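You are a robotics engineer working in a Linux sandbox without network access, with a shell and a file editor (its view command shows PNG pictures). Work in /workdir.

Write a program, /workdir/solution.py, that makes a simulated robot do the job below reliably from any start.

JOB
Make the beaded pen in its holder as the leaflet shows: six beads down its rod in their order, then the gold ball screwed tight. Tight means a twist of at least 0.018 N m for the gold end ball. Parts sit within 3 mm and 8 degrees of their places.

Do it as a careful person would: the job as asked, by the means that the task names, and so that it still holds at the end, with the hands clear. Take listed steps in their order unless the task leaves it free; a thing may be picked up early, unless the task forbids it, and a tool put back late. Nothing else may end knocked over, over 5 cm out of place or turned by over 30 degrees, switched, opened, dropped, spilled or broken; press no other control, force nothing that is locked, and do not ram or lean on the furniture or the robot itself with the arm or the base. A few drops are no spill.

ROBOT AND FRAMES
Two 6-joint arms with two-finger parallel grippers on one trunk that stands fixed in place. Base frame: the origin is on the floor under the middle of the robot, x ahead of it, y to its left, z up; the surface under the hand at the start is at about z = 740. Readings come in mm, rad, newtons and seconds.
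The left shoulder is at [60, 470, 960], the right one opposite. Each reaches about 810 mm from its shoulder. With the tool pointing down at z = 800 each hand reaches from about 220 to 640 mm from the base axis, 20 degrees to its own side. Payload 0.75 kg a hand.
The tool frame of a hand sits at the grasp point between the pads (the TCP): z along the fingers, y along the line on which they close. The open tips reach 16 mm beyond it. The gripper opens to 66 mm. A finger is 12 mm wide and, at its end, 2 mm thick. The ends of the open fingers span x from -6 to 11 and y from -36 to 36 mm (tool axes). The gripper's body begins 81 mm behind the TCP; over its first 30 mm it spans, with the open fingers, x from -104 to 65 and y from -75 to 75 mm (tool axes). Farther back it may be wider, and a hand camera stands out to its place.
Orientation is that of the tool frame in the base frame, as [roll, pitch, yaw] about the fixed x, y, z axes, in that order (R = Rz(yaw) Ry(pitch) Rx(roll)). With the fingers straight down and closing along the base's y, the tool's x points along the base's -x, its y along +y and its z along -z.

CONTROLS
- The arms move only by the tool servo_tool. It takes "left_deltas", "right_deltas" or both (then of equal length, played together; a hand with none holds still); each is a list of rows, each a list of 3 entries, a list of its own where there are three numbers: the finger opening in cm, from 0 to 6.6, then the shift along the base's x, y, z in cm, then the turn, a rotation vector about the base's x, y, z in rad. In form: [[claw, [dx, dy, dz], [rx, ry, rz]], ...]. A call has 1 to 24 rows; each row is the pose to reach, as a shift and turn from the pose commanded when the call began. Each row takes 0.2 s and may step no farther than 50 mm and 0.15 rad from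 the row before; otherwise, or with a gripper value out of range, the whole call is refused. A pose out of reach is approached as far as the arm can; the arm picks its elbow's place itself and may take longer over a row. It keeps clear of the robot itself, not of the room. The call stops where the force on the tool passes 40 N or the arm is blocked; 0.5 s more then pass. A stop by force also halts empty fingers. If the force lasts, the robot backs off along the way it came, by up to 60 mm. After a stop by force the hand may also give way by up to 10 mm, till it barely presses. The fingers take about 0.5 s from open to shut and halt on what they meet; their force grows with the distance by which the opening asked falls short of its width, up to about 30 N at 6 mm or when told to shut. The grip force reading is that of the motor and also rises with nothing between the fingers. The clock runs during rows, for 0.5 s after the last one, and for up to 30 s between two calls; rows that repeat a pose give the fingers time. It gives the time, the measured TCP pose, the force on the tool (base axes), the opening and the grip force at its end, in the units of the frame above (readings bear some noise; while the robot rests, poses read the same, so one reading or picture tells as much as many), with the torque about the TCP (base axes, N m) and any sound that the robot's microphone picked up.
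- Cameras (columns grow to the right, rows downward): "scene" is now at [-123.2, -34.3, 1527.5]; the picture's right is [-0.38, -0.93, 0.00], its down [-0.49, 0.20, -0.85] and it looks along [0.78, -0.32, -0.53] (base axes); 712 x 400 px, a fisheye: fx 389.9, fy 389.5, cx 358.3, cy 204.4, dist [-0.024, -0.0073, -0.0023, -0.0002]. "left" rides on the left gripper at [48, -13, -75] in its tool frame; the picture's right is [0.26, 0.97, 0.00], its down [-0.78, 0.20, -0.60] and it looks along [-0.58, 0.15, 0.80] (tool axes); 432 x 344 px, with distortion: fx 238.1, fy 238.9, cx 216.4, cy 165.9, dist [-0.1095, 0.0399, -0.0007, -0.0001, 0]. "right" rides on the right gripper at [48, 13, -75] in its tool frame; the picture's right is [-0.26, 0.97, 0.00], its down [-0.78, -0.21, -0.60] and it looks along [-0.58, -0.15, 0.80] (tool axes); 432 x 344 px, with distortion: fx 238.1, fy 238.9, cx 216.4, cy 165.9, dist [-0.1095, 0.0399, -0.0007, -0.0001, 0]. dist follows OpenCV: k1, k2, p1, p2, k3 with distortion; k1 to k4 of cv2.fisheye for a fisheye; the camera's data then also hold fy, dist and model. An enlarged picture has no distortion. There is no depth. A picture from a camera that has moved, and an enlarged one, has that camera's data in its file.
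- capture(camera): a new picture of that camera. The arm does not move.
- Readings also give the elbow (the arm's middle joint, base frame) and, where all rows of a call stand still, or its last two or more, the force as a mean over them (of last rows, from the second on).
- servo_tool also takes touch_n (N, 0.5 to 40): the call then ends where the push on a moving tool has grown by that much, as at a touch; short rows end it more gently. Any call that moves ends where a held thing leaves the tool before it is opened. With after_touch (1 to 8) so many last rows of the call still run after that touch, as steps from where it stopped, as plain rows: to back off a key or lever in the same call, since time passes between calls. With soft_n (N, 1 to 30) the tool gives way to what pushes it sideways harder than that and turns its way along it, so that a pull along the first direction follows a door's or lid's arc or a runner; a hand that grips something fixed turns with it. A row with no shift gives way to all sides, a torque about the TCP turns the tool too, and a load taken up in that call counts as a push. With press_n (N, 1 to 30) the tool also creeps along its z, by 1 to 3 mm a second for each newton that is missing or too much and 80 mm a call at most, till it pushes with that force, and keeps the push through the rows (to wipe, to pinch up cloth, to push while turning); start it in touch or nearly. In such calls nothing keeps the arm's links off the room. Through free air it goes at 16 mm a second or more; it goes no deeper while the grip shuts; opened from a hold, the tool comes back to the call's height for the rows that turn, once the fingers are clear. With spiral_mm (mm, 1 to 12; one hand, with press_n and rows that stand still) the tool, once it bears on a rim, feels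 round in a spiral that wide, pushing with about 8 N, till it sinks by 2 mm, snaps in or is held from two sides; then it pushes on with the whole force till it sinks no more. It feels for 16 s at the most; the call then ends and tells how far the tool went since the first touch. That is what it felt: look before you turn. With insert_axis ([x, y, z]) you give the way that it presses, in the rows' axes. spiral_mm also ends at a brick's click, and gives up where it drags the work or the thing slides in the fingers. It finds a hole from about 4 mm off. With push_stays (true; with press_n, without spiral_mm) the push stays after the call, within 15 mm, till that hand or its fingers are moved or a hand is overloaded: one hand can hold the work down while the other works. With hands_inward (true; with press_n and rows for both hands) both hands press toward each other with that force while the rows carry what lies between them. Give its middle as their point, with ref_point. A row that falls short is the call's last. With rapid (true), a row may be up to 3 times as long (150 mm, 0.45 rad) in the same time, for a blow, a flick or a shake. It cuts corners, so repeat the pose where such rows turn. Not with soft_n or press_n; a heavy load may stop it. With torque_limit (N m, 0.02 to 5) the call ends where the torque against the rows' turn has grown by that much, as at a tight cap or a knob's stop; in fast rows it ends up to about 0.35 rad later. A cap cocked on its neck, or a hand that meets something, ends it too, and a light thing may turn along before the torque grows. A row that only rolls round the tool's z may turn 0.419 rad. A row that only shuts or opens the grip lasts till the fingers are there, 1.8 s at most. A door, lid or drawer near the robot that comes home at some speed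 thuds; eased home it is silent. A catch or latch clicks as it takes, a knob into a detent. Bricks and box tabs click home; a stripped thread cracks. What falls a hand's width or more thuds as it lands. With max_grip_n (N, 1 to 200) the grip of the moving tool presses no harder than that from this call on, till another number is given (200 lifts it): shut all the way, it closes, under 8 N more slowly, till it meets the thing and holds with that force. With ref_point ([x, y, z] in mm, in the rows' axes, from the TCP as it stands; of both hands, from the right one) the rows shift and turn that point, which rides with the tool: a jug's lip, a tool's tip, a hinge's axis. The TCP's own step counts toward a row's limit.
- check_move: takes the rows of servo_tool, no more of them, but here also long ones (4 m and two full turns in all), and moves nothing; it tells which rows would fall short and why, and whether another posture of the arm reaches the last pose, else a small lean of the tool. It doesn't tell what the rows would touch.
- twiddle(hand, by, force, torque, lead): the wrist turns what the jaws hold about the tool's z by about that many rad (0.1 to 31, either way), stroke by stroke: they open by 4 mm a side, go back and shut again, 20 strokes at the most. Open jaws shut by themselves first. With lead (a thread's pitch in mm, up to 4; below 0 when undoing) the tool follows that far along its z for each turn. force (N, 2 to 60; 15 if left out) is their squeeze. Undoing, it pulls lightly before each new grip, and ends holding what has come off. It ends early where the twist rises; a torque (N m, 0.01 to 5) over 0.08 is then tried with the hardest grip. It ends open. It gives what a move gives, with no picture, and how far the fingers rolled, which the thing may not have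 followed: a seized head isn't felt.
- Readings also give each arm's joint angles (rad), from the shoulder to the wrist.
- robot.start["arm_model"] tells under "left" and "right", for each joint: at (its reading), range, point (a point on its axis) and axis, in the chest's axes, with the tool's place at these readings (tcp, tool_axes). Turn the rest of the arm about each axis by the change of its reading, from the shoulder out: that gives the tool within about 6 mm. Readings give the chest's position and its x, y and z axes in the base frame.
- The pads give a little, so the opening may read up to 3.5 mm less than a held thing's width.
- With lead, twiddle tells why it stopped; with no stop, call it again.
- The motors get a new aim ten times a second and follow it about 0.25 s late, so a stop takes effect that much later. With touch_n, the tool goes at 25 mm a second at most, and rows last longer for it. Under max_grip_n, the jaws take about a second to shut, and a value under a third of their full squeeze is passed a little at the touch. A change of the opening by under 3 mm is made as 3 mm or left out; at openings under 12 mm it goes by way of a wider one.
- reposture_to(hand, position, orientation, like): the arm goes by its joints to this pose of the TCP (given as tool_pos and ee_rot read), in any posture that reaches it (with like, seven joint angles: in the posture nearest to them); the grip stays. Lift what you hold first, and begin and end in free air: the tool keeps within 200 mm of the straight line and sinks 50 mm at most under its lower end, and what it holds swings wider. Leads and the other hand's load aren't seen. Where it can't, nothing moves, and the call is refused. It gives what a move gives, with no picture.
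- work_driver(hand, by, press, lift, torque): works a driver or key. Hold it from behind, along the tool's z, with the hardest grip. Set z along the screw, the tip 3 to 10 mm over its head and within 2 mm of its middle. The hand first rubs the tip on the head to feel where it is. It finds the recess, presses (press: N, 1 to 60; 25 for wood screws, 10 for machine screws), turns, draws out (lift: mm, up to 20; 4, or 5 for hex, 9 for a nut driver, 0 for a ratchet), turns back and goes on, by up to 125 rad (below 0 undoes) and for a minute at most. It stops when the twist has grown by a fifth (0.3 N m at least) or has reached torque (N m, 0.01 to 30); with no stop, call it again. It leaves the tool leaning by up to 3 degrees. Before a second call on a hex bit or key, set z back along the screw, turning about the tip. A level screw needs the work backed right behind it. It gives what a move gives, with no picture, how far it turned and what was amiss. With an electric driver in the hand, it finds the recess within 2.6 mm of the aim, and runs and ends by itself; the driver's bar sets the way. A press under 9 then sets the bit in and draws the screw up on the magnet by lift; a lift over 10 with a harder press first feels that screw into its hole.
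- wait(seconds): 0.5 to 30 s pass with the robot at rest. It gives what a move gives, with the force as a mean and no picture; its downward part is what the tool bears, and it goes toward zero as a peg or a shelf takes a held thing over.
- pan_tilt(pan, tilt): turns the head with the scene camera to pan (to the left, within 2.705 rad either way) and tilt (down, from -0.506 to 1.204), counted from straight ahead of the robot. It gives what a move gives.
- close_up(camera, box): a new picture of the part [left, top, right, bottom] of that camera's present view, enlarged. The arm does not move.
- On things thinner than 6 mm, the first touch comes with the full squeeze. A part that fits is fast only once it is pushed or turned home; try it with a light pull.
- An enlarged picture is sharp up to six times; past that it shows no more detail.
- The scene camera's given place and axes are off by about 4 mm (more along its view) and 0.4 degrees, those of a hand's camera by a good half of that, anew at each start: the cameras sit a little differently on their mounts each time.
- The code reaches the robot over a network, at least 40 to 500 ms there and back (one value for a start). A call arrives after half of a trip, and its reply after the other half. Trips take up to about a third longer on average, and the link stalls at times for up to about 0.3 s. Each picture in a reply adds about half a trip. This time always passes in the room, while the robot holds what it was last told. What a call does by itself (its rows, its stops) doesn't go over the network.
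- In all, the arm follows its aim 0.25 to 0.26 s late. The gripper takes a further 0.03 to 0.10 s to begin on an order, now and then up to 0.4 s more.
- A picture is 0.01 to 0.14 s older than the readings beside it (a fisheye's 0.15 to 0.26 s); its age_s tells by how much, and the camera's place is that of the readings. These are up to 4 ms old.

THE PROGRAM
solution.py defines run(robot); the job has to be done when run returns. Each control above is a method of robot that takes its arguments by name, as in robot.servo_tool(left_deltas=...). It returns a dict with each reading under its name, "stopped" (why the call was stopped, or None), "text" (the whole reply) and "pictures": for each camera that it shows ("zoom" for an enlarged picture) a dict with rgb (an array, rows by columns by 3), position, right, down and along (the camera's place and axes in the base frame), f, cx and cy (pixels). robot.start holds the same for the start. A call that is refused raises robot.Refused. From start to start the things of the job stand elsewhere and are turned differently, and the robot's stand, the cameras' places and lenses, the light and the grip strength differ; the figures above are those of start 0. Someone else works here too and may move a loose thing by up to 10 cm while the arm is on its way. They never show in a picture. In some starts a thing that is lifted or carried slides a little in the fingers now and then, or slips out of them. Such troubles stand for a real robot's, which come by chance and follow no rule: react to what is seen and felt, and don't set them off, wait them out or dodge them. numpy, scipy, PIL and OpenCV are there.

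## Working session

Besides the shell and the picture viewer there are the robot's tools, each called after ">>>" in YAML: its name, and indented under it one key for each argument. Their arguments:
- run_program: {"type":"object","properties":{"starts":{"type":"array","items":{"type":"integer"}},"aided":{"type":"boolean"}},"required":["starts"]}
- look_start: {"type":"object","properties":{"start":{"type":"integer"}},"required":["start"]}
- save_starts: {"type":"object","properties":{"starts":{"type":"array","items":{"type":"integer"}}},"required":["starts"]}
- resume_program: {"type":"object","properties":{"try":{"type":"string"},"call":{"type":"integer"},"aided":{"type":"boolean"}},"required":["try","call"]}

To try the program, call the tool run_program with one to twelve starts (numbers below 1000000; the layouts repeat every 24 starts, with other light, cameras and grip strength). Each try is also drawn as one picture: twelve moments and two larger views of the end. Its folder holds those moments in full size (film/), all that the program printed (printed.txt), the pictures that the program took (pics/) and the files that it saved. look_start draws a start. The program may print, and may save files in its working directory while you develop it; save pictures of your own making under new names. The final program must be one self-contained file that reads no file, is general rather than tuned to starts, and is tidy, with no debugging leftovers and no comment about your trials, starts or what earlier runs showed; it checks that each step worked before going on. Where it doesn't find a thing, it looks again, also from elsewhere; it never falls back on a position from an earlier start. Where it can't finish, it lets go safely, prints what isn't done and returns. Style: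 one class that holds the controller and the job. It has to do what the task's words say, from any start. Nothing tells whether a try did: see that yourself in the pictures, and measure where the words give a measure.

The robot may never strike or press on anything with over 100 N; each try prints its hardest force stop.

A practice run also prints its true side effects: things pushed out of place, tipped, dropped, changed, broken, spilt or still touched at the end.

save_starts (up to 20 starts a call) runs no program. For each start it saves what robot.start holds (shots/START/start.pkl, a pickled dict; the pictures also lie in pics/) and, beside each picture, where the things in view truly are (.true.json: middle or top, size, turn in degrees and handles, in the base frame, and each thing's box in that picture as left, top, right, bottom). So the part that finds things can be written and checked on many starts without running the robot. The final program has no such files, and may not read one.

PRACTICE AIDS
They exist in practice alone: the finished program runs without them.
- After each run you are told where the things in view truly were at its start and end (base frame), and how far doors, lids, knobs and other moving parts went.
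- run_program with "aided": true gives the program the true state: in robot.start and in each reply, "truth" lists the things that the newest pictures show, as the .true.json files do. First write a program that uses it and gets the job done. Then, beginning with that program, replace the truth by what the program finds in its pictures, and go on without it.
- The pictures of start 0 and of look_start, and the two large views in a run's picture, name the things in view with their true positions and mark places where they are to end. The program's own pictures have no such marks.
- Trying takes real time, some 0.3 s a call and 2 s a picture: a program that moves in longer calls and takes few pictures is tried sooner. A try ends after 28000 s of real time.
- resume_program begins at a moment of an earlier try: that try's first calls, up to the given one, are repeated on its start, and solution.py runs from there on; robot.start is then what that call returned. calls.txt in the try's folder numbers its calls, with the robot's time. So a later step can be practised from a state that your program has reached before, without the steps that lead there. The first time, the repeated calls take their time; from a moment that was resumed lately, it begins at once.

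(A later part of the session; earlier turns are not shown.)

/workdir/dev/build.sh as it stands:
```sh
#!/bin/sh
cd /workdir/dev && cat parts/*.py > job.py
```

```bash
cd /workdir && cat solution.py | head -20 && sh dev/build.sh && wc -l dev/job.py && awk 'length>120' dev/job.py
```

```text
import sys; sys.path.insert(0,'/workdir/dev')
import wrap, numpy as np
def run(robot):
    def go(m):
        m.prepare()
        pink=m.items.get('pink ribbed bead')
        names=['pink ribbed bead'] if pink and np.linalg.norm(pink.place[:2]-[495,113])<20 else ['black flat bead','yellow flat bead']
        for name in names:
            m.persist(m.fit,name); m.done.append(name)
        m.park(); m.survey()
    wrap.go(robot,go)
1348 dev/job.py
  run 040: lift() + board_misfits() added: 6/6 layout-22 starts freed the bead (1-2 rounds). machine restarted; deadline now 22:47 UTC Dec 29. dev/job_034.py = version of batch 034
```

```bash
cd /workdir && cat dev/parts/3_job.py | head -420
```

```text
# ---------------------------------------------------------------- the robot and its job

class PenMaker:
    """Works with one arm at a time. A step that fails raises RuntimeError; the job then looks again and retries."""

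    def __init__(self, robot):
        self.robot, self.reading = robot, robot.start
        self.troubles = RuntimeError, ValueError, cv2.error, robot.Refused
        self.views = dict(robot.start["pictures"])
        self.arms = {}
        for hand in SIDE:
            self.arm = self.arms[hand] = Record(hand=hand, opening=66.0, parked=False, synced=False, rod=None,
                                                sag=JOINT_SAG, drag=JOINT_DRAG, way=np.zeros(6), skew=np.eye(3),
                                                held=None)
            self.arm.given = self.pose()[1].T @ camera_axes(self.views[hand])
            self.arm.mount = CAMERA_POINT[hand], self.arm.given
        self.pen, self.boards, self.items, self.blocks = None, [], {}, []
        self.done, self.misses, self.tried, self.heights, self.brought = [], [], [], [], None

    # Moving

    def joints(self):
        return np.delete(self.reading[self.arm.hand + "_joint angles"], 2)

    def pose(self):
        """The tool's place and axes. The skew is what the readings are known to miss of the hand's true lean."""
        R = Rotation.from_euler("xyz", self.reading[self.arm.hand + "_ee_rot"]).as_matrix()
        return np.array(self.reading[self.arm.hand + "_tool_pos"]), self.arm.skew @ R

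    def where(self, point):
        p, R = self.pose()
        return p + R @ point

    def solve(self, point, place, R):
        """Joint angles that bring a point of the tool to the place, with the tool's axes as R."""
        q = inverse(self.arm.hand, place - R @ point, self.arm.skew.T @ R, slack=1)
        if q is None:
            raise RuntimeError("a pose is out of reach")
        return q

    def play(self, steps, **options):
        """Runs the arm through pairs of joint aims and opening, one pair a row."""
        arm = self.arm
        arm.parked = False
        for first in range(0, len(steps), 24):
            p0, R0, _ = forward(arm.hand, arm.aim)
            rows = []
            for aim, opening in steps[first:first + 24]:
                p, R, _ = forward(arm.hand, aim)
                rows.append([opening / 10, ((p - p0) / 10).tolist(), rotvec(R @ R0.T).tolist()])
            self.reading = self.robot.servo_tool(**{arm.hand + "_deltas": rows}, **options)
            arm.aim, arm.opening = aim, opening
            if self.reading["stopped"] or any("out of reach" in key for key in self.reading):
                arm.aim, arm.synced = self.joints() - arm.sag, False
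                raise RuntimeError(f"the {arm.hand} arm stopped short: {self.reading['stopped']}")

    def paced(self, aims, pace):
        """Steps of at most pace mm that lead through the joint aims."""
        aims = [self.arm.aim, *aims]
        qs = np.concatenate([np.linspace(a, b, 20) for a, b in zip(aims, aims[1:])])
        poses = [forward(self.arm.hand, q) for q in qs]
        cost = [max(np.linalg.norm(b[0] - a[0]) / pace, np.linalg.norm(rotvec(b[1] @ a[1].T)) / 0.135, 1e-9)
                for a, b in zip(poses, poses[1:])]
        run = np.concatenate([[0], np.cumsum(cost)])
        marks = np.linspace(0, run[-1], int(run[-1]) + 2)[1:]
        return [(np.array([np.interp(mark, run, joint) for joint in qs.T]), self.arm.opening) for mark in marks]

    def move(self, goal, pace=15, free=True):
        """Takes the joints to the goal, allowing for sag and drag; a move through free air refines both."""
        arm, start = self.arm, self.joints()
        way = np.sign(goal - start) * (np.abs(goal - start) > 0.0012)
        steps = self.paced([np.where(way, q - arm.sag + way * arm.drag, arm.aim) for q in (start, goal)], pace)
        self.play(steps + steps[-1:])
        if free:
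            beyond, far = (self.joints() - goal) * np.abs(way), np.abs(goal - start).max() > 0.25
            turned_back = (way != arm.way) & (not far)
            arm.sag = arm.sag + beyond * np.where(turned_back | far, 0.35, 0.55)
            arm.drag = np.clip(arm.drag - 0.25 * turned_back * way * beyond, 0.4 * JOINT_DRAG, 2 * JOINT_DRAG)
        arm.way = np.where(way, way, arm.way)

    def reach(self, point, place, R, sideways=2.0, upward=2.5):
        """Brings a point of the tool to the place. Each move scatters a little, so it may take several."""
        for _ in range(6):
            self.move(self.solve(point, place, R))
            off = self.where(point) - place
            if np.linalg.norm(off[:2]) < sideways and abs(off[2]) < upward:
                return
            if angle(self.pose()[1][:, 2], R[:, 2]) < 0.012:
                R = self.pose()[1]

    def lower(self, point, top, R, depths):
        """Lowers a point of the tool to one depth below top after the other, till it bears on something."""
        for depth in depths:
            self.move(self.solve(point, top - depth * UP, R), pace=5, free=False)
            if depth - (top - self.where(point))[2] > 5:
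                return

    def rolling(self, to, opening, start=None):
        """Steps that turn nothing but the wrist roll."""
        start = self.arm.aim[5] if start is None else start
        rolls = np.linspace(start, to, int(abs(to - start) / 0.4) + 2)[1:]
        return [(np.append(self.arm.aim[:5], roll), opening) for roll in rolls]

    def set_fingers(self, opening, **options):
        self.play([(self.arm.aim, opening)], **options)

    def let_go(self):
        """Stops pressing, and then opens."""
        arm = self.arm
        self.play(self.paced([self.joints() - arm.sag], 15))
        self.set_fingers(2 * arm.held.part.radius + 14 if arm.held else 30)
        arm.held = None

    def holds(self):
        return self.arm.held is not None and self.reading[self.arm.hand + "_opening"] > 5

    def room(self, hand, q, opening):
        """The least distance of the whole hand from anything on the table."""
        p, R, _ = forward(hand, q)
        return gap(placed(np.vstack([finger_spheres(opening), body_spheres(hand)]), p, R), self.blocks)

    def route(self, start, goal):
        """Joint angles that lead from above the start to above the goal, clear of everything.

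        A held part keeps as low as is safe, so that it won't bounce far if it slips.
        """
        hand = self.arm.hand
        for height in range(980, 1101, 30):
            high = np.linspace(raised(hand, start, height), raised(hand, goal, height), 15)
            if min(self.room(hand, q, 66) for q in high) > 30:
                break
        if not self.arm.held:
            return high
        lanes = np.linspace(np.linspace(levelled(hand, start, 850), levelled(hand, goal, 850), 15), high, 7)
        lowest = [next((k for k in range(6) if self.room(hand, lanes[k, i], 30) > 45), 6) for i in range(15)]
        return lanes[maximum_filter1d(lowest, 3), range(15)]

    def travel(self, goal, opening=None):
        """Goes straight up, across, and straight down to the goal."""
        arm = self.arm
        steps = self.paced(self.route(self.joints(), goal) - arm.sag, 24 if arm.held else 42)
        self.play(steps[:-1] + [(steps[-1][0], arm.opening if opening is None else opening)])
        self.move(goal, pace=36)

    def park(self):
        """Takes the arm out of the scene camera's view, and makes sure that its aim is known."""
        arm = self.arm
        if not arm.parked and self.blocks:
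            self.travel(PARKED)
        if not arm.synced:
            p, R, _ = forward(arm.hand, PARKED)
            self.reading = self.robot.reposture_to(hand=arm.hand, position=p.tolist(),
                                                   orientation=Rotation.from_matrix(R).as_euler("xyz").tolist(),
                                                   like=np.insert(PARKED, 2, 0).tolist())
            arm.aim, arm.sag, arm.drag, arm.synced = PARKED, JOINT_SAG, JOINT_DRAG, True
        arm.parked, arm.skew = True, np.eye(3)

    def use(self, hand):
        if hand != self.arm.hand:
            self.park()
            self.arm = self.arms[hand]

    # Looking

    def zoom(self, camera, view, centre, radius):
        height, width = view["rgb"].shape[:2]
        half = min(radius * view["f"] / np.linalg.norm(centre - view["position"]), height / 2)
        u = np.clip(project(view, centre), half, [width - half, height - half])
        return self.robot.close_up(camera=camera, box=np.r_[u - half, u + half].tolist())["pictures"]["zoom"]

    def overlook(self, centre, radius):
        return develop(self.zoom("scene", self.views["scene"], np.asarray(centre, float), radius))

    def look(self, centre, radius):
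        """An enlarged picture from the working hand, with the tool's pose at that moment."""
        arm = self.arm
        pic = self.zoom(arm.hand, mounted(self.views[arm.hand], arm.mount, *self.pose()), centre, radius)
        R = Rotation.from_matrix(camera_axes(pic) @ arm.given.T).as_matrix()
        p, R = pic["position"] - R @ CAMERA_POINT[arm.hand], arm.skew @ R
        fingers = [p + finger_corners(side, self.reading[arm.hand + "_opening"], 60) @ R.T for side in (-1, 1)]
        return develop(dict(mounted(pic, arm.mount, p, R), tool=(p, R)), fingers)

    def calibrate(self):
        """Finds how the hand's camera truly sits, from the silhouettes of the fingers."""
        arm = self.arm
        for pitch in (0, 0.35, -0.35):
            self.move(PARKED + np.eye(6)[4] * pitch, pace=40)
            pics, openings = [], []
            for opening in (36, 16):
                self.set_fingers(opening)
                pic = self.look(self.where([3, 0, 5]), 32)
                pics.append(develop(mounted(pic, arm.mount, np.zeros(3), np.eye(3))))
                openings.append(self.reading[arm.hand + "_opening"])
            shift, R, share = finger_correction(pics, openings)
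            if share > 0.6:
                arm.mount = (arm.mount[0] - shift - GRIP_POINT) @ R + GRIP_POINT, R.T @ arm.mount[1]
                return
        raise RuntimeError(f"the {arm.hand} camera doesn't show the fingers clearly")

    def find_pen(self):
        for pan, tilt in ((0.03, 0.85), (0.25, 0.75), (-0.2, 0.95)):
            self.reading = self.robot.pan_tilt(pan=pan, tilt=tilt)
            self.views["scene"] = self.robot.capture(camera="scene")["pictures"]["scene"]
            holders = rectangles([self.overlook(centre, 290) for centre in TILES], TABLE + 5, HOLDER, PLATE_SIZE, 1)
            if holders:
                self.pen = holders[0]
                return
        raise RuntimeError("the pen's holder is nowhere to be seen")

    def on_pen(self, height):
        return np.append(self.pen.middle[:2], height)

    def surroundings(self):
        """Zones to keep out of: the robot's own base plate, the leaflet at the back and the boxes on both sides."""
        x, y, _ = self.pen.middle
        return [block((0, 0), 830, (380, 1300)), block((860, y), 1005, (300, 700)),
                *[block((x + 80, y + side * 560), 800, (260, 330)) for side in (-1, 1)]]

    def survey(self):
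        """Maps the boards and the loose parts."""
        self.park()
        tiles = [self.overlook(centre, 290) for centre in TILES]
        self.boards = rectangles(tiles, BOARD_TOP, WOOD, BOARD_SIZE, 2)
        self.items = self.identify([spot for pic, centre in zip(tiles, TILES) for spot in scatter(pic, centre, 290)])
        pen = self.pen.middle
        self.blocks = [block(pen, TABLE, radius=2000), block(pen, TABLE + 5, PLATE_SIZE, self.pen.yaw),
                       block(pen, HOLDER_TOP, radius=20), block(pen, ROD_TOP + 14, radius=12), *self.surroundings()]
        for board in self.boards:
            self.blocks.append(block(board.middle, BOARD_TOP, BOARD_SIZE, board.yaw))
            self.blocks += [block(peg, PEG_TOP, radius=5) for peg in pegs(board)]
        self.blocks += [block(item.place, item.place[2] + item.part.half + 1, radius=item.part.radius)
                        for item in self.items.values()]

    def identify(self, spots):
        """The likeliest place of each part that is still loose, from lines of sight to things that resemble one."""
        kept, items = [], {}
        for spot in sorted(spots, key=lambda s: -s.merit):
            spot.part = {**PARTS, **SPARES}[spot.name]
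            spot.place, spot.axis = resting_place(spot, self.boards), UP
            if all(np.linalg.norm(across(spot.place - other.place, spot.sight)) > 12 for other in kept):
                kept.append(spot)
        pen = [self.on_pen(z) for z in range(HOLDER_TOP, COLLAR_TOP + int(stack_height(self.done)) + 5, 4)]
        for spot in kept:
            spot.merit *= 0.4 ** any(np.linalg.norm(across(p - spot.origin, spot.sight)) < 11 for p in pen)
            spot.merit *= 0.35 ** (gap(np.array([[*spot.place, 0]]), self.surroundings()) < 0)  # print, most likely
            spot.merit *= 0.5 ** sum(np.linalg.norm(spot.place - miss) < 15 for miss in self.misses)
        for spot in sorted(kept, key=lambda s: -s.merit):
            if spot.merit > 0.16 and spot.name not in self.done:
                items.setdefault(spot.name, spot)
        return items

    def search(self, name):
        """Where a loose part lies. While the scene camera leaves doubt, the hands' cameras look over the table."""
        found = [self.items[name]] if name in self.items else []
        for hand, distance, waist in product(SIDE, (620, 400), (0.9, 0.55, 0.2)):
            if any(item.merit > 0.36 for item in found):
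                break
            self.use(hand)
            self.arm.skew, heading = self.rod(hand)[1], SIDE[hand] * waist
            centre = np.append(SHOULDER[hand][:2], TABLE) + turn("z", heading)[:, 0] * distance
            R = leaning(heading, -0.3)
            self.travel(self.solve(GRIP_POINT, centre + R @ [220, 0, -194], R), opening=66)
            found += filter(None, [self.identify(scatter(self.look(centre, 190), centre, 190)).get(name)])
        if not found:
            raise RuntimeError(f"the {name} is nowhere to be seen")
        return max(found, key=lambda item: item.merit)

    def is_on(self, name):
        """Whether the scene camera shows the part that was last brought to the rod in its place on the stack."""
        if self.brought != name:
            return False
        seat = self.on_pen(COLLAR_TOP + stack_height(self.done) + PARTS[name].half + 2 * (name == BALL))
        return bool(candidates(self.overlook(seat, 60), PARTS[name], seat, 7, np.eye(3), depth=0.01, least=0.2))

    # Picking up and setting down

    def rod(self, hand):
        """The rod's end and the hand's skew there, as that arm last measured them."""
        return self.arms[hand].rod or (self.on_pen(ROD_TOP), np.eye(3))

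    def over_rod(self, hand, axis, skewed=True):
        """Tool axes that hold a part's axis upright at the rod, and the elbow's bend there (0 if it can't be done).

        An arm with a straighter elbow moves less exactly.
        """
        tip, skew = self.rod(hand)
        lean = np.arctan2(-axis[0], -axis[2])
        R = leaning(bearing(tip - SHOULDER[hand]), lean)
        R = swing(R @ axis, UP) @ R
        q = inverse(hand, tip + 20 * UP - R @ GRIP_POINT, skew.T @ R if skewed else R, slack=0.3)
        return R, q[2] if q is not None and 0.2 < lean < 0.95 and abs(axis[1]) < 0.3 else 0

    def plan_grasp(self, item):
        """The hand, tool axes and opening that have the most room round the part and suit what comes next."""
        part, plans = item.part, []
        foot = item.place[2] - part.half
        others = [b for b in self.blocks if b[-1] > foot + 1 and np.hypot(*(b[:2] - item.place[:2])) > 9]
        upright = abs(item.axis[2]) > 0.94
        headings = np.arange(48) * np.pi / 24 + bearing(item.axis)
        tilts = np.radians((22, 27, 32, 37, 42, 47) if upright else (-36, -28, -15, 0, 15, 28, 36, 42, 47))
        for hand, heading, tilt in product(SIDE, headings, tilts):
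            R = leaning(heading, tilt)
            p, axis = item.place - R @ GRIP_POINT, pointing_back(part, R.T @ item.axis)
            q, high = inverse(hand, p, R, slack=0.3), inverse(hand, p + HOVER * unit(UP - R[:, 2]), R)
            lean, clear = np.arctan2(-axis[0], -axis[2]), gap(placed(body_spheres(hand), p, R), self.blocks)
            if q is None or high is None or abs(q[5] - high[5]) > 1 or clear < -5:
                continue
            merit = np.interp(self.over_rod(hand, axis, skewed=False)[1], (0.68, 0.8, 1.05), (0, 6, 8))
            merit += np.interp(q[2], (0.47, 0.53, 0.75, 1), (-10, -3, 5, 7))
            merit -= 4 * sum(hand == old.hand and angle(R[:, 2], old.R[:, 2]) < 0.3 for old in self.tried)
            merit -= 20 * max(lean - MOST_TILT, LEAST_TILT - lean, 0) * (abs(axis[1]) < 0.9) + 8 * (tilt > MOST_TILT)
            merit -= np.interp(abs(axis[1]), (0, 0.25, 0.35, 0.92, 1), (0, 4, 45, 45, 30))  # a grip askew or end to end
            merit -= 5 * abs(tilt - 0.56) * upright + 1.2 * abs(q[3]) + 0.5 * abs(q[5]) + 4 * max(0.6 - q[4], 0)
            merit -= 0.5 * max(18 - clear, 0) + 50 * (clear < 0)
            view = np.linspace([*item.place, part.size], [*(p + R @ CAMERA_POINT[hand]), 0], 12)[1:]
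            merit += 0.8 * min(gap(view, others), 0)  # something hides the part from the camera
            merit -= 0.3 * max(28 - min(self.room(hand, x, 40) for x in (high, raised(hand, high, 940))), 0)
            for margin in (7, 5, 3.5):
                opening = 2 * (part.radius + margin)
                free = min(gap(placed(finger_spheres(opening), p, R), others), 7)
                plans.append(Record(hand=hand, R=R, opening=opening,
                                    merit=merit + free + 2 * min(free - 2, 0) + 0.6 * margin))
        if not plans:
            self.misses.append(item.place)
            raise RuntimeError(f"the {item.name} is out of reach")
        return max(plans, key=lambda plan: plan.merit)

    def hover(self, part, place, axis, R, opening):
        """Travels to a place above the part and finds it from there; None if it isn't there."""
        self.travel(self.solve(GRIP_POINT, place + HOVER * unit(UP - R[:, 2]), R), opening)
        for span in (28, 50):
            seen = recognise(self.look(place, span + 16), part, place, span, axis)
            if seen:
                return seen
        return None

    def follow(self, part, seen, span):
        """Finds the part again, within span of where it was seen."""
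        seen = track(self.look(seen.centre, 18 + span), part, seen.centre, seen.R, span)
        if seen is None:
            raise RuntimeError("the part is no longer where it was seen")
        return seen

    def close_in(self, part, seen, point, R):
        """Brings a point of the tool to the part's middle in stages, looking after each; gives the part's pose."""
        for _ in range(5):
            off = (seen.centre - self.where(point)) @ self.pose()[1]
            if np.all(np.abs(off) < (1.6, 1.8, 2)):
                break
            rise = 18 if np.linalg.norm(off) > 30 else 0
            self.reach(point, seen.centre + rise * UP, R, 1.3 + rise / 8, 1.5 + rise / 6)
            seen = self.follow(part, seen, 5 + rise / 4)
        return seen

    def inspect(self, pic):
        """Updates how the held part sits in the fingers."""
        held, (p, R) = self.arm.held, pic["tool"]
        seen = None
        if self.reading[self.arm.hand + "_opening"] > 2 * held.part.half - 5:
            seen = track(pic, held.part, p + R @ held.centre, R @ held.R, 5)
            if seen is None or seen.score < 0.5 or seen.hole < 0.4 and held.part is not PARTS[BALL]:
                anew = recognise(pic, held.part, p + R @ held.centre, 10, R @ held.axis)
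                if not seen or anew and (anew.score > seen.score + 0.15 or anew.hole > max(seen.hole + 0.2, 0.6)):
                    seen = anew
        if seen is None:
            raise RuntimeError("the part isn't in the fingers")
        held.centre, held.R = R.T @ (seen.centre - p), R.T @ seen.R
        held.axis = pointing_back(held.part, held.R[:, 2])
        held.entry = held.centre - held.part.half * held.axis

    def pick(self, name):
        """Lifts a part. The grasp is planned anew if the part lies otherwise than it seemed from afar."""
        item = self.search(name)
        part = item.part
        for _ in range(4):
            plan = self.plan_grasp(item)
            self.tried.append(plan)
            self.use(plan.hand)
            seen = self.hover(part, item.place, item.axis, plan.R, plan.opening)
            if seen is None:
                self.misses.append(item.place)
                raise RuntimeError(f"the {name} isn't where it seemed to be")
            axis = seen.axis if part is PARTS[BALL] or seen.axis @ item.axis > 0 else -seen.axis
            off = across(seen.centre - item.place, UP)
            if angle(axis, item.axis) > 0.33:
                item.axis = axis
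            elif np.linalg.norm(off) > 28:
                item.place = item.place + off
            else:
                break
        height = -(part.vertices @ frame(item.axis)[2]).min() + 6 * (item.place[2] - part.half > BOARD_TOP + 1)
        tips = (finger_corners(1, 0, 0) * [1, 0, 1] - GRIP_POINT) @ plan.R[2]
        seen = self.close_in(part, seen, GRIP_POINT - plan.R[2] * max(2 - height - tips.min(), 0), plan.R)
        self.set_fingers(0, max_grip_n=20)
        p, R = self.pose()
        centre = R.T @ (seen.centre - p) * [1, 0, 1]
        self.arm.held = Record(part=part, centre=centre, R=R.T @ seen.R, axis=R.T @ seen.axis)
        self.lift(on_board=item.place[2] - part.half > TABLE + 1)
        self.inspect(self.look(self.where(GRIP_POINT), 24))
        self.tried = []

    def lift(self, on_board):
        """Lifts the held part. If its board comes along, it is jammed on a peg, and is put back.

        The open fingers then bear on the board round it while it works loose.
        """
        p, R = self.pose()
        before = on_board and self.look(self.where(GRIP_POINT), 70)
        for rise in (10, 40):
            self.move(self.solve(np.zeros(3), p + rise * UP, R), pace=rise / 2)
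        if on_board:
            stayed, followed = board_misfits(before, self.look(self.where(GRIP_POINT), 70), self.arm.held)
            if stayed > 1.5 * followed + 150:
                self.lower(np.zeros(3), p, R, (-10, 0, 4))
                self.let_go()
                self.lower(np.zeros(3), p, R, range(6, 30, 3))
                self.reading = self.robot.wait(seconds=30)
                raise RuntimeError("the part was jammed on a peg")
```

```bash
cd /workdir && sed -n 420,760p dev/parts/3_job.py
```

```text
                raise RuntimeError("the part was jammed on a peg")

    def set_down(self):
        """Stands the held part on a free place that both hands can reach, as upright as the hand can hold it.

        A part that will still lie is laid with its top toward an arm, which can then raise it further.
        """
        hand, held, plans = self.arm.hand, self.arm.held, []
        tilt = np.clip(np.arctan2(-held.axis[0], -held.axis[2]), LEAST_TILT, MOST_TILT)
        for x, y, heading in product(range(330, 500, 25), range(-200, 201, 25), np.arange(12) * np.pi / 6):
            place, R = np.array([x, y, TABLE + held.part.half]), leaning(heading, tilt)
            q, high = (inverse(hand, place + rise * UP - R @ held.centre, R) for rise in (0, 35))
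            if q is None or high is None or abs(q[5] - high[5]) > 1:
                continue
            free = gap(np.array([[x, y, TABLE + 2, 0]]), self.blocks[1:])
            clear = gap(placed(body_spheres(hand), place - R @ held.centre, R), self.blocks[1:])
            merit = min(free, 65) + min(clear, 30) + 5 * min(clear - 15, 0) - 0.12 * abs(y - 0.6 * self.pen.middle[1])
            merit += 30 * max(across(R @ held.axis, UP) @ unit(shoulder - place) for shoulder in SHOULDER.values())
            merit -= 8 * abs(q[3]) + 40 * max(0.6 - q[4], 0)
            plans.append(Record(merit=merit, high=high, place=place, R=R))
        if not plans:
            raise RuntimeError("there is no place to set the part down")
        self.arm.skew = np.eye(3)
        plan = max(plans, key=lambda plan: plan.merit)
        self.travel(plan.high)
        self.lower(held.centre, plan.place + 35 * UP, plan.R, range(10, 70, 4))
        self.let_go()

    # Threading and screwing

    def bare(self):
        return ROD_TOP - COLLAR_TOP - stack_height(self.done)

    def find_rod(self, tip, span):
        """Sights the rod's end from two turns of the wrist; the rod's lean shows the hand's skew."""
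        arm, sightings = self.arm, []
        roll = arm.aim[5]
        for by in (-0.8, 0.8, -0.4, 0.4, 0):
            self.play(self.rolling(roll + by, arm.opening))
            pic = self.look(tip - min(self.bare() / 2, 15) * UP, span + 22)
            sightings += filter(None, [sight_rod(pic, tip, UP, self.bare(), span)])
            for pair in combinations(sightings, 2):
                found, axis, misfit = locate_rod(pair, tip, UP, span)
                if misfit < 2.5 and np.linalg.norm(found - tip) < 1.5 * span:
                    self.play(self.rolling(roll, arm.opening))
                    level, p = swing(axis, UP) if self.bare() > 20 else np.eye(3), pic["tool"][0]
                    arm.skew = level @ arm.skew
                    arm.rod = p + level @ (found - p), arm.skew
                    return arm.rod[0]
        raise RuntimeError("the rod's end doesn't show")

    def find_stub(self, tip, span):
        """The rod's end above the full stack, where too little of the rod itself shows."""
        bead = last_bead(self.look(tip - STUB * UP, span + 16), tip - STUB * UP, span)
        if bead is None:
            raise RuntimeError("the last bead doesn't show on the rod")
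        return bead + STUB * UP

    def learn_rod(self):
        """Finds where the rod is for this arm, if it is within its reach."""
        for lean, least_bend in ((0.52, 0.9), (0.63, 0.9), (0.74, 0.9), (0.8, 0.6)):
            R, bend = self.over_rod(self.arm.hand, -turn("y", lean)[:, 2])
            if bend > least_bend:
                tip = self.on_pen(ROD_TOP)
                self.travel(self.solve(GRIP_POINT, tip + 40 * UP, R), opening=40)
                self.find_rod(tip, 32)
                return

    def threading_axes(self):
        """Tool axes that hold the held part upright at the rod, or None if this hand can't."""
        R, bend = self.over_rod(self.arm.hand, self.arm.held.axis)
        return R if bend > 0.6 else None

    def align(self, tip):
        """Brings the held part's hole just above the rod's end, which must stay in view; gives that end."""
        held = self.arm.held
        for more in (0, 2, 4):
            R = self.threading_axes()
            if R is None:
                raise RuntimeError("the part has turned in the fingers")
            below = R @ unit(across(-held.axis, unit(held.centre - self.arm.mount[0])))
            clear = ((held.part.vertices @ held.R.T @ R.T @ below).max() + 4) / -below[2] - held.part.half + more
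            self.reach(held.entry, tip + clear * UP, R, 1.5, 2)
            pic = self.look(tip + 8 * UP, 27)
            self.inspect(pic)
            if held.part is PARTS[BALL]:
                tip = self.find_stub(tip, 6)
            elif sighting := sight_rod(pic, tip, UP, self.bare(), 4):
                tip = locate_rod([sighting], tip, UP, 3)[0]
            else:
                continue
            if angle(R @ held.axis, UP) < 0.06:
                break
        return tip, R

    def is_seated(self, pic, sideways, upward):
        """Whether the last bead is right below the held ball, within these bounds."""
        seat = pic["tool"][0] + pic["tool"][1] @ self.arm.held.centre - SEATED * UP
        bead = last_bead(pic, seat, 6)
        return bead is not None and np.linalg.norm((seat - bead)[:2]) < sideways and (seat - bead)[2] < upward

    def is_caught(self, tip):
        """Whether the rod is inside the held part: a bead has sunk past its end, the ball sits square on the stack."""
        held = self.arm.held
        pic = self.look(self.where(held.entry), 30)
        self.inspect(pic)
        if held.part is PARTS[BALL]:
            return self.is_seated(pic, 1.8, 1.2)
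        went = self.where(held.centre) - held.part.half * UP - tip
        return np.linalg.norm(went[:2]) < 4.5 and went[2] < -8

    def withdraw(self):
        """Lifts the held part off the rod. A ball that brings the pen along is on after all, and is put back."""
        held, R = self.arm.held, self.pose()[1]
        top = np.append(self.where(held.entry)[:2], self.rod(self.arm.hand)[0][2] + 20)
        self.reach(held.entry, top, R, 4, 4)
        if held.part is PARTS[BALL] and self.is_seated(self.look(top, 30), 6, 5):
            self.lower(held.entry, top, R, (20, 24, 28))
            self.let_go()

    def thread(self):
        """Lowers the held part on to the rod, and lets go once the rod is inside it."""
        arm, held = self.arm, self.arm.held
        tip, arm.skew = self.rod(arm.hand)
        self.travel(self.solve(held.entry, tip + (20 if arm.rod else 32) * UP, self.threading_axes()))
        find, depths = self.find_rod, np.linspace(3, min(self.bare() - 5, 30), 4)
        if held.part is PARTS[BALL]:
            find, depths = self.find_stub, (2, 6)
        for ahead in (0, 0, 0, 1.7, -1.7, 0):
            tip, R = self.align(find(tip, 12 if arm.rod else 35))
            top = tip + ahead * unit(across(R[:, 2], UP))
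            self.reach(held.entry, top + 4 * UP, R, 0.9, 2.5)
            self.lower(held.entry, top, R, depths)
            if self.is_caught(tip):
                self.let_go()
            else:
                self.withdraw()
            if not arm.held:
                return
        raise RuntimeError("the part won't go on the rod")

    def put_on(self, name):
        """Takes the part to the rod; if it can't be threaded as it was picked up, it is first set down better."""
        for _ in range(5):
            self.survey()
            if self.is_on(name):
                return
            self.pick(name)
            if self.threading_axes() is None:
                self.set_down()
            else:
                self.brought = name
                self.thread()
        raise RuntimeError(f"the {name} doesn't get on to the rod")

    def stroke(self, by, back):
        """Takes the ball, turns it with the wrist roll alone, lets it go and rolls back."""
        arm = self.arm
        self.set_fingers(0, max_grip_n=TURNING_GRIP)
        if self.reading[arm.hand + "_opening"] < 12:
            raise RuntimeError("the fingers have missed the ball")
        self.play(self.rolling(arm.aim[5] + SIDE[arm.hand] * by, 0))
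        self.set_fingers(26)
        self.play(self.rolling(arm.aim[5] - SIDE[arm.hand] * back, 26))

    def is_tight(self, stroke):
        """Whether the ball is down on the last bead, and some 10 rad of strokes haven't got it any lower."""
        recent = 5 + round(10 / stroke)
        earlier, lately = np.median(self.heights[-recent:][:5]), np.median(self.heights[-5:])
        return len(self.heights) >= recent and earlier - 0.2 < lately < SCREWED + 1.5

    def tighten(self):
        """Turns the ball stroke by stroke, till the fingers only slip round it.

        The hand stands as upright as its reach allows; the more it leans, the shorter its strokes must be.
        """
        ball, plans = PARTS[BALL], list(product(np.arange(0.21, 0.8, 0.02), SIDE))
        tilt, hand = max(plans, key=lambda plan: min(self.over_rod(plan[1], -turn("y", plan[0])[:, 2])[1], 0.78))
        self.use(hand)
        tip, self.arm.skew = self.rod(hand)
        R = leaning(bearing(tip - SHOULDER[hand]), tilt)
        seen = self.hover(ball, tip + 4 * UP, UP, R, 26)
        if seen is None:
            raise RuntimeError("the ball isn't on the rod")
        start, half = 0, min(0.25 / np.sin(tilt), 0.65)
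        for _ in range(round(45 / half)):
            seen = self.close_in(ball, seen, SPIN_POINT, R @ turn("z", start))
            self.stroke(half - start, 2 * half)
            start, seen = -half, self.follow(ball, seen, 5)
            bead = self.find_stub(seen.centre - 3 * UP, 6) - STUB * UP
            self.heights.append(np.linalg.norm(seen.centre - bead))
            if self.is_tight(2 * half):
                return
        raise RuntimeError("the ball doesn't come tight")

    def fit(self, name):
        self.put_on(name)
        if name == BALL:
            self.tighten()

    # The job

    def persist(self, step, *args):
        """Runs a step; after each failure the hand is emptied and taken away, and the step is tried again."""
        for tries_left in range(7, -1, -1):
            try:
                return step(*args)
            except self.troubles as trouble:
                print("Setback:", trouble)
                self.clear_hand()
                if not tries_left:
                    raise RuntimeError(trouble) from None

    def clear_hand(self):
        """Sets down whatever the hand still holds and parks it."""
        arm = self.arm
        for _ in range(4):
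            try:
                if self.holds() and np.linalg.norm(self.where(GRIP_POINT) - self.rod(arm.hand)[0]) < 45:
                    self.withdraw()
                if self.holds():
                    self.set_down()
                elif arm.opening < 20:
                    self.let_go()
                return self.park()
            except self.troubles as trouble:
                print("Setback:", trouble)
                self.blocks.append(block(self.pose()[0], TABLE + 20, radius=20))
        raise RuntimeError(f"the {arm.hand} hand can't be cleared")

    def prepare(self):
        for self.arm in self.arms.values():
            self.park()
            self.calibrate()
            self.arm.parked = True
        self.find_pen()
        self.survey()
        for hand in SIDE:
            self.use(hand)
            self.persist(self.learn_rod)

    def make(self):
        try:
            self.prepare()
            for name in PARTS:
                self.persist(self.fit, name)
                self.done.append(name)
            self.park()
            print("The pen is finished.")
        except self.troubles as trouble:
            print(f"Not done ({trouble}). Still to be fitted:", ", ".join(list(PARTS)[len(self.done):]))


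def run(robot):
    PenMaker(robot).make()
```

```bash
cd /workdir && ls runs | tail -30; ls runs/040_start46 2>/dev/null; cat runs/040_start46/printed.txt | head -60; cat dev/wrap.py | head -120
```

```text
034_start23
034_start97
034_start99
036_start118
036_start22
036_start46
036_start70
036_start94
038_start118
038_start142
038_start166
038_start190
038_start22
038_start46
038_start70
038_start94
039_start22
039_start46
039_start70
039_start94
040_start118
040_start142
040_start20
040_start21
040_start22
040_start23
040_start46
040_start70
040_start94
040_start97
calls.txt
dbg
film.png
log.txt
printed.txt
solution.py
Setback: the part was jammed on a peg
Setback: the part was jammed on a peg
calls 131 t 273 cpu 48
"""logging wrapper (development only)"""
import sys,os,time,traceback,pickle; sys.path.insert(0,'/workdir/dev')
import numpy as np,cv2
import job
from job import *
np.set_printoptions(linewidth=200,formatter={'float':lambda x:f'{x:.1f}','int':str})
S=Record(calls=0,t=0,truth={},depth=0,n=0,m=None,f=None,pic=0,save=True)
T0=time.time(); LIMIT=120*60
def log(*a):
    if S.f is None: S.f=open('log.txt','w'); os.makedirs('dbg',exist_ok=True)
    print(f"{S.calls:4d} {S.t:6.1f} "+' '*S.depth+' '.join(str(x) for x in a),file=S.f,flush=True)
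class Proxy:
    def __init__(s,r): s.r=r; s.start=r.start; s.Refused=r.Refused; s.note(r.start)
    def note(s,rep):
        S.t=rep.get('t',S.t)
        for t in rep.get('truth') or []: S.truth[t['name']]=dict(t,call=S.calls)
        if rep.get('stopped'): log('STOPPED',rep['stopped'].split(';')[0],*[rep.get(h+k) for h in SIDE for k in ('_ft_force','_moment','_opening') if h in rep['stopped']])
        for k in rep:
            if 'reach' in k: log('REACH',k,rep[k])
    def __getattr__(s,k):
        def call(**a):
            if time.time()-T0>LIMIT: raise TimeoutError('dev wall limit')
            rep=getattr(s.r,k)(**a); S.calls+=1; s.note(rep); return rep
        return call
def pt(u): return tuple(np.round(np.asarray(u)*2+.5).astype(int))
def big(p): return cv2.resize((255*np.clip(p['rgb']/np.percentile(p['rgb'],99.5),0,1)**.85).astype(np.uint8),None,fx=2,fy=2,interpolation=cv2.INTER_CUBIC)
def save(im,p,c,r,kind):
    s=int(2*r*p['f']/((c-p['position'])@p['along'])); im=cv2.getRectSubPix(im,(2*s,2*s),tuple(float(x) for x in project(p,c)*2))
    im=cv2.resize(im,(360,360),interpolation=cv2.INTER_AREA); S.n+=1
    name=f'{S.n:03d}_{S.calls}_{kind}'; cv2.imwrite(f'dbg/{name}.jpg',im[:,:,::-1]); return f'#{S.n}'
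def keep(kind,pic,*a):
    p={k:v for k,v in pic.items() if k not in('tone','rgb','clear')}; p['png']=cv2.imencode('.png',pic['rgb'][:,:,::-1])[1]; p['clear']=cv2.imencode('.png',np.uint8(pic['clear']))[1]
    pickle.dump((kind,p,a),open(f'dbg/{S.n:03d}.pkl','wb'))
def pname(part): return next(n for n,p in {**PARTS,**SPARES}.items() if p is part)
def tool(pic,c): return (c-pic['tool'][0])@pic['tool'][1] if 'tool' in pic else c
def fitted(kind,fn):
    def w(pic,part,centre,*a,**k):
        t0=time.process_time(); f=fn(pic,part,centre,*a,**k); im=big(pic); dt=time.process_time()-t0
        cv2.drawMarker(im,pt(project(pic,centre)),(255,0,0),0,14,1)
        if f and part is PARTS[BALL]: S.ball=f.centre
        if f:
            for u in project(pic,outline(pic,f.centre+part.vertices@f.R.T,40)[0]): cv2.circle(im,pt(u),2,(0,255,0),-1)
            ax=f.R[:,2]*np.sign(f.R[:,2]@(pic['position']-f.centre))
            for u in project(pic,mouth(part,f.centre,ax))[::2]: cv2.circle(im,pt(u),2,(0,255,0),-1)
        tag=save(im,pic,f.centre if f else centre,20 if f else 45,kind+'_'+pname(part)[:4]); keep(kind,pic,pname(part),centre,a,k)
        log(kind,tag,pname(part)[:4],f"d={f.centre-centre} tool={tool(pic,f.centre)} axis={np.degrees(np.arcsin(f.axis[:2]))*np.sign(f.axis[2])}{'+-'[int(f.axis[2]<0)]} sc={f.score:.2f} hole={f.hole:.2f} {dt:.1f}s" if f else 'NONE')
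        return f
    return w
job.track=fitted('track',job.track); job.recognise=fitted('recog',job.recognise)
_sr=job.sight_rod
def sr(pic,tip,axis,bare,span):
    s=_sr(pic,tip,axis,bare,span); im=big(pic); cv2.drawMarker(im,pt(project(pic,tip)),(255,0,0),0,14,1); c=tip
    if s:
        dist=np.linalg.norm(tip-s.origin); c=s.origin+s.sight*dist; d=np.cross(s.normal,s.sight)
        cv2.circle(im,pt(project(pic,c)),int(2*ROD_RADIUS*pic['f']/dist)+4,(0,255,0),1)
        for t in np.arange(4,s.length+1,4): cv2.circle(im,pt(project(pic,c+d*t)),2,(0,255,0),-1)
    tag=save(im,pic,c,20 if s else span+15,'rod'); keep('rod',pic,tip,axis,bare,span)
    log('rod',tag,f"merit={s.merit:.2f} d={c-tip+ROD_RADIUS*axis}" if s else 'NONE'); return s
job.sight_rod=sr
_lr=job.locate_rod
def lr(ss,tip,axis,doubt):
    r=_lr(ss,tip,axis,doubt)
    if len(ss)>1: log('locate',f"{r[0]} d={r[0]-tip} axis={np.degrees(r[1][:2])} misfit={r[2]:.1f}")
    return r
job.locate_rod=lr
_fc=job.finger_correction
def fc(*a):
    r=_fc(*a); log('fingers',r[0],np.degrees(rotvec(r[1])),f'{r[2]:.2f}'); return r
job.finger_correction=fc
_bm=job.board_misfits
def bm(a,b,h):
    r=_bm(a,b,h)
    for p in (a,b): S.n+=1; keep('board',p,pname(h.part),h.centre); cv2.imwrite(f'dbg/w{S.n:03d}_board.png',p['rgb'][:,:,::-1])
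    log('BOARD',f'#{S.n}',pname(h.part)[:4],r,b['tool'][0]-a['tool'][0]); return r
job.board_misfits=bm
def truth(name):
    t=S.truth.get(name); return f"{name[:4]}@{t['call']}:{t['centre']} t{t['tilt']} y{t['yaw']:.0f}" if t else ''
def short(x):
    if isinstance(x,Record): return pname(x)[:4] if hasattr(x,'vertices') else getattr(x,'name','.')
    if isinstance(x,np.ndarray) and x.ndim==2: return 'R'
    return str(x) if not isinstance(x,float) else f'{x:.2f}'
def traced(name,after=None,quiet=False):
    fn=getattr(job.PenMaker,name)
    def w(self,*a,**k):
        if not quiet: log('>',name,self.arm.hand[0],*[short(x) for x in a if not callable(x)]); S.depth+=1
        try: r=fn(self,*a,**k)
        except Exception as e:
            if not quiet: log('RAISE',repr(e))
            raise
        finally: S.depth-=not quiet
        if after and (text:=after(self,r,*a)): log('=',name,text)
        return r
    setattr(job.PenMaker,name,w)
def held(m):
    h=m.arm.held; return f"c={h.centre} lean={np.degrees(np.arctan2(-h.axis[0],-h.axis[2])):.1f} side={np.degrees(h.axis[1]):.1f} op={m.reading[m.arm.hand+'_opening']} "+truth(pname(h.part))
def force(m): return f"F={np.array(m.reading[m.arm.hand+'_ft_force'])}"
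for n in 'lift withdraw put_on pick set_down thread tighten learn_rod search clear_hand close_in calibrate'.split(): traced(n)
traced('align',lambda m,r,*a:f"tip={r[0]} off={m.where(m.arm.held.entry)-r[0]} elbow={m.joints()[2]} {truth('pink pen blank')} {truth(pname(m.arm.held.part))}")
traced('find_rod',lambda m,r,*a:f"{r} skew={np.degrees(rotvec(m.arm.skew))}")
traced('move',lambda m,r,g,*a:f"err={forward(m.arm.hand,m.joints())[0]-forward(m.arm.hand,g)[0]} dq={np.round((m.joints()-g)*1e3).astype(int)} {''.join('-0+'[int(w)+1] for w in m.arm.way)} sag={np.round(m.arm.sag[:5]*1e3).astype(int)} drag={np.round(m.arm.drag[:3]*1e3).astype(int)}",True)
traced('lower',lambda m,r,pt,top,*a:f"went={m.where(pt)-top}")
traced('inspect',lambda m,r,*a:held(m),True)
traced('set_fingers',lambda m,r,o:f"{o} -> {m.reading[m.arm.hand+'_opening']} {force(m)} M={-np.array(m.reading[m.arm.hand+'_moment'])@m.pose()[1][:,2]:.3f}",True)
traced('plan_grasp',lambda m,r,i:f"{r.hand} heading={np.degrees(bearing(-r.R[:,0])):.0f} radial={np.degrees(bearing(i.place-SHOULDER[r.hand])):.0f} tilt={np.degrees(np.arcsin(-r.R[2,0])):.0f} op={r.opening} merit={r.merit:.1f}",True)
traced('survey',lambda m,r:f"pen={m.pen.middle[:2]} boards={len(m.boards)} "+' '.join(f"{n[:4]}{i.place.round().astype(int)}{i.merit:.2f}" for n,i in m.items.items()),True)
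traced('is_on',lambda m,r,n:f"{n[:4]} {r} {truth(n)}",True)
traced('stroke',lambda m,r,by,back:f"by={by:.2f} elbow={m.joints()[2]:.2f} before: {truth(BALL)} {truth('pink pen blank')}",True)
traced('is_tight',lambda m,r,c:f"{r} h={m.heights[-1]:.2f} {truth(BALL)}",True)
traced('identify',lambda m,r,spots:' '.join(f"{n[:4]}{i.place.round().astype(int)}{i.merit:.2f}" for n,i in r.items()) if spots and spots[0].origin[2]<1400 else '',True)
traced('is_caught',lambda m,r,tip:f"{r} went={m.where(m.arm.held.entry)-tip}",True)
_lb=job.last_bead
def lb(pic,c,span):
    r=_lb(pic,c,span)
    if r is not None and S.ball is not None: log('gap',f"{np.linalg.norm(S.ball-r):.2f} {S.ball-r} {truth(BALL)}")
    return r
job.last_bead=lb; S.ball=None
def go(robot,fn=None):
    m=S.m=job.PenMaker(Proxy(robot)); t0=time.process_time()
    try: (fn or job.PenMaker.make)(m)
    except Exception:
```

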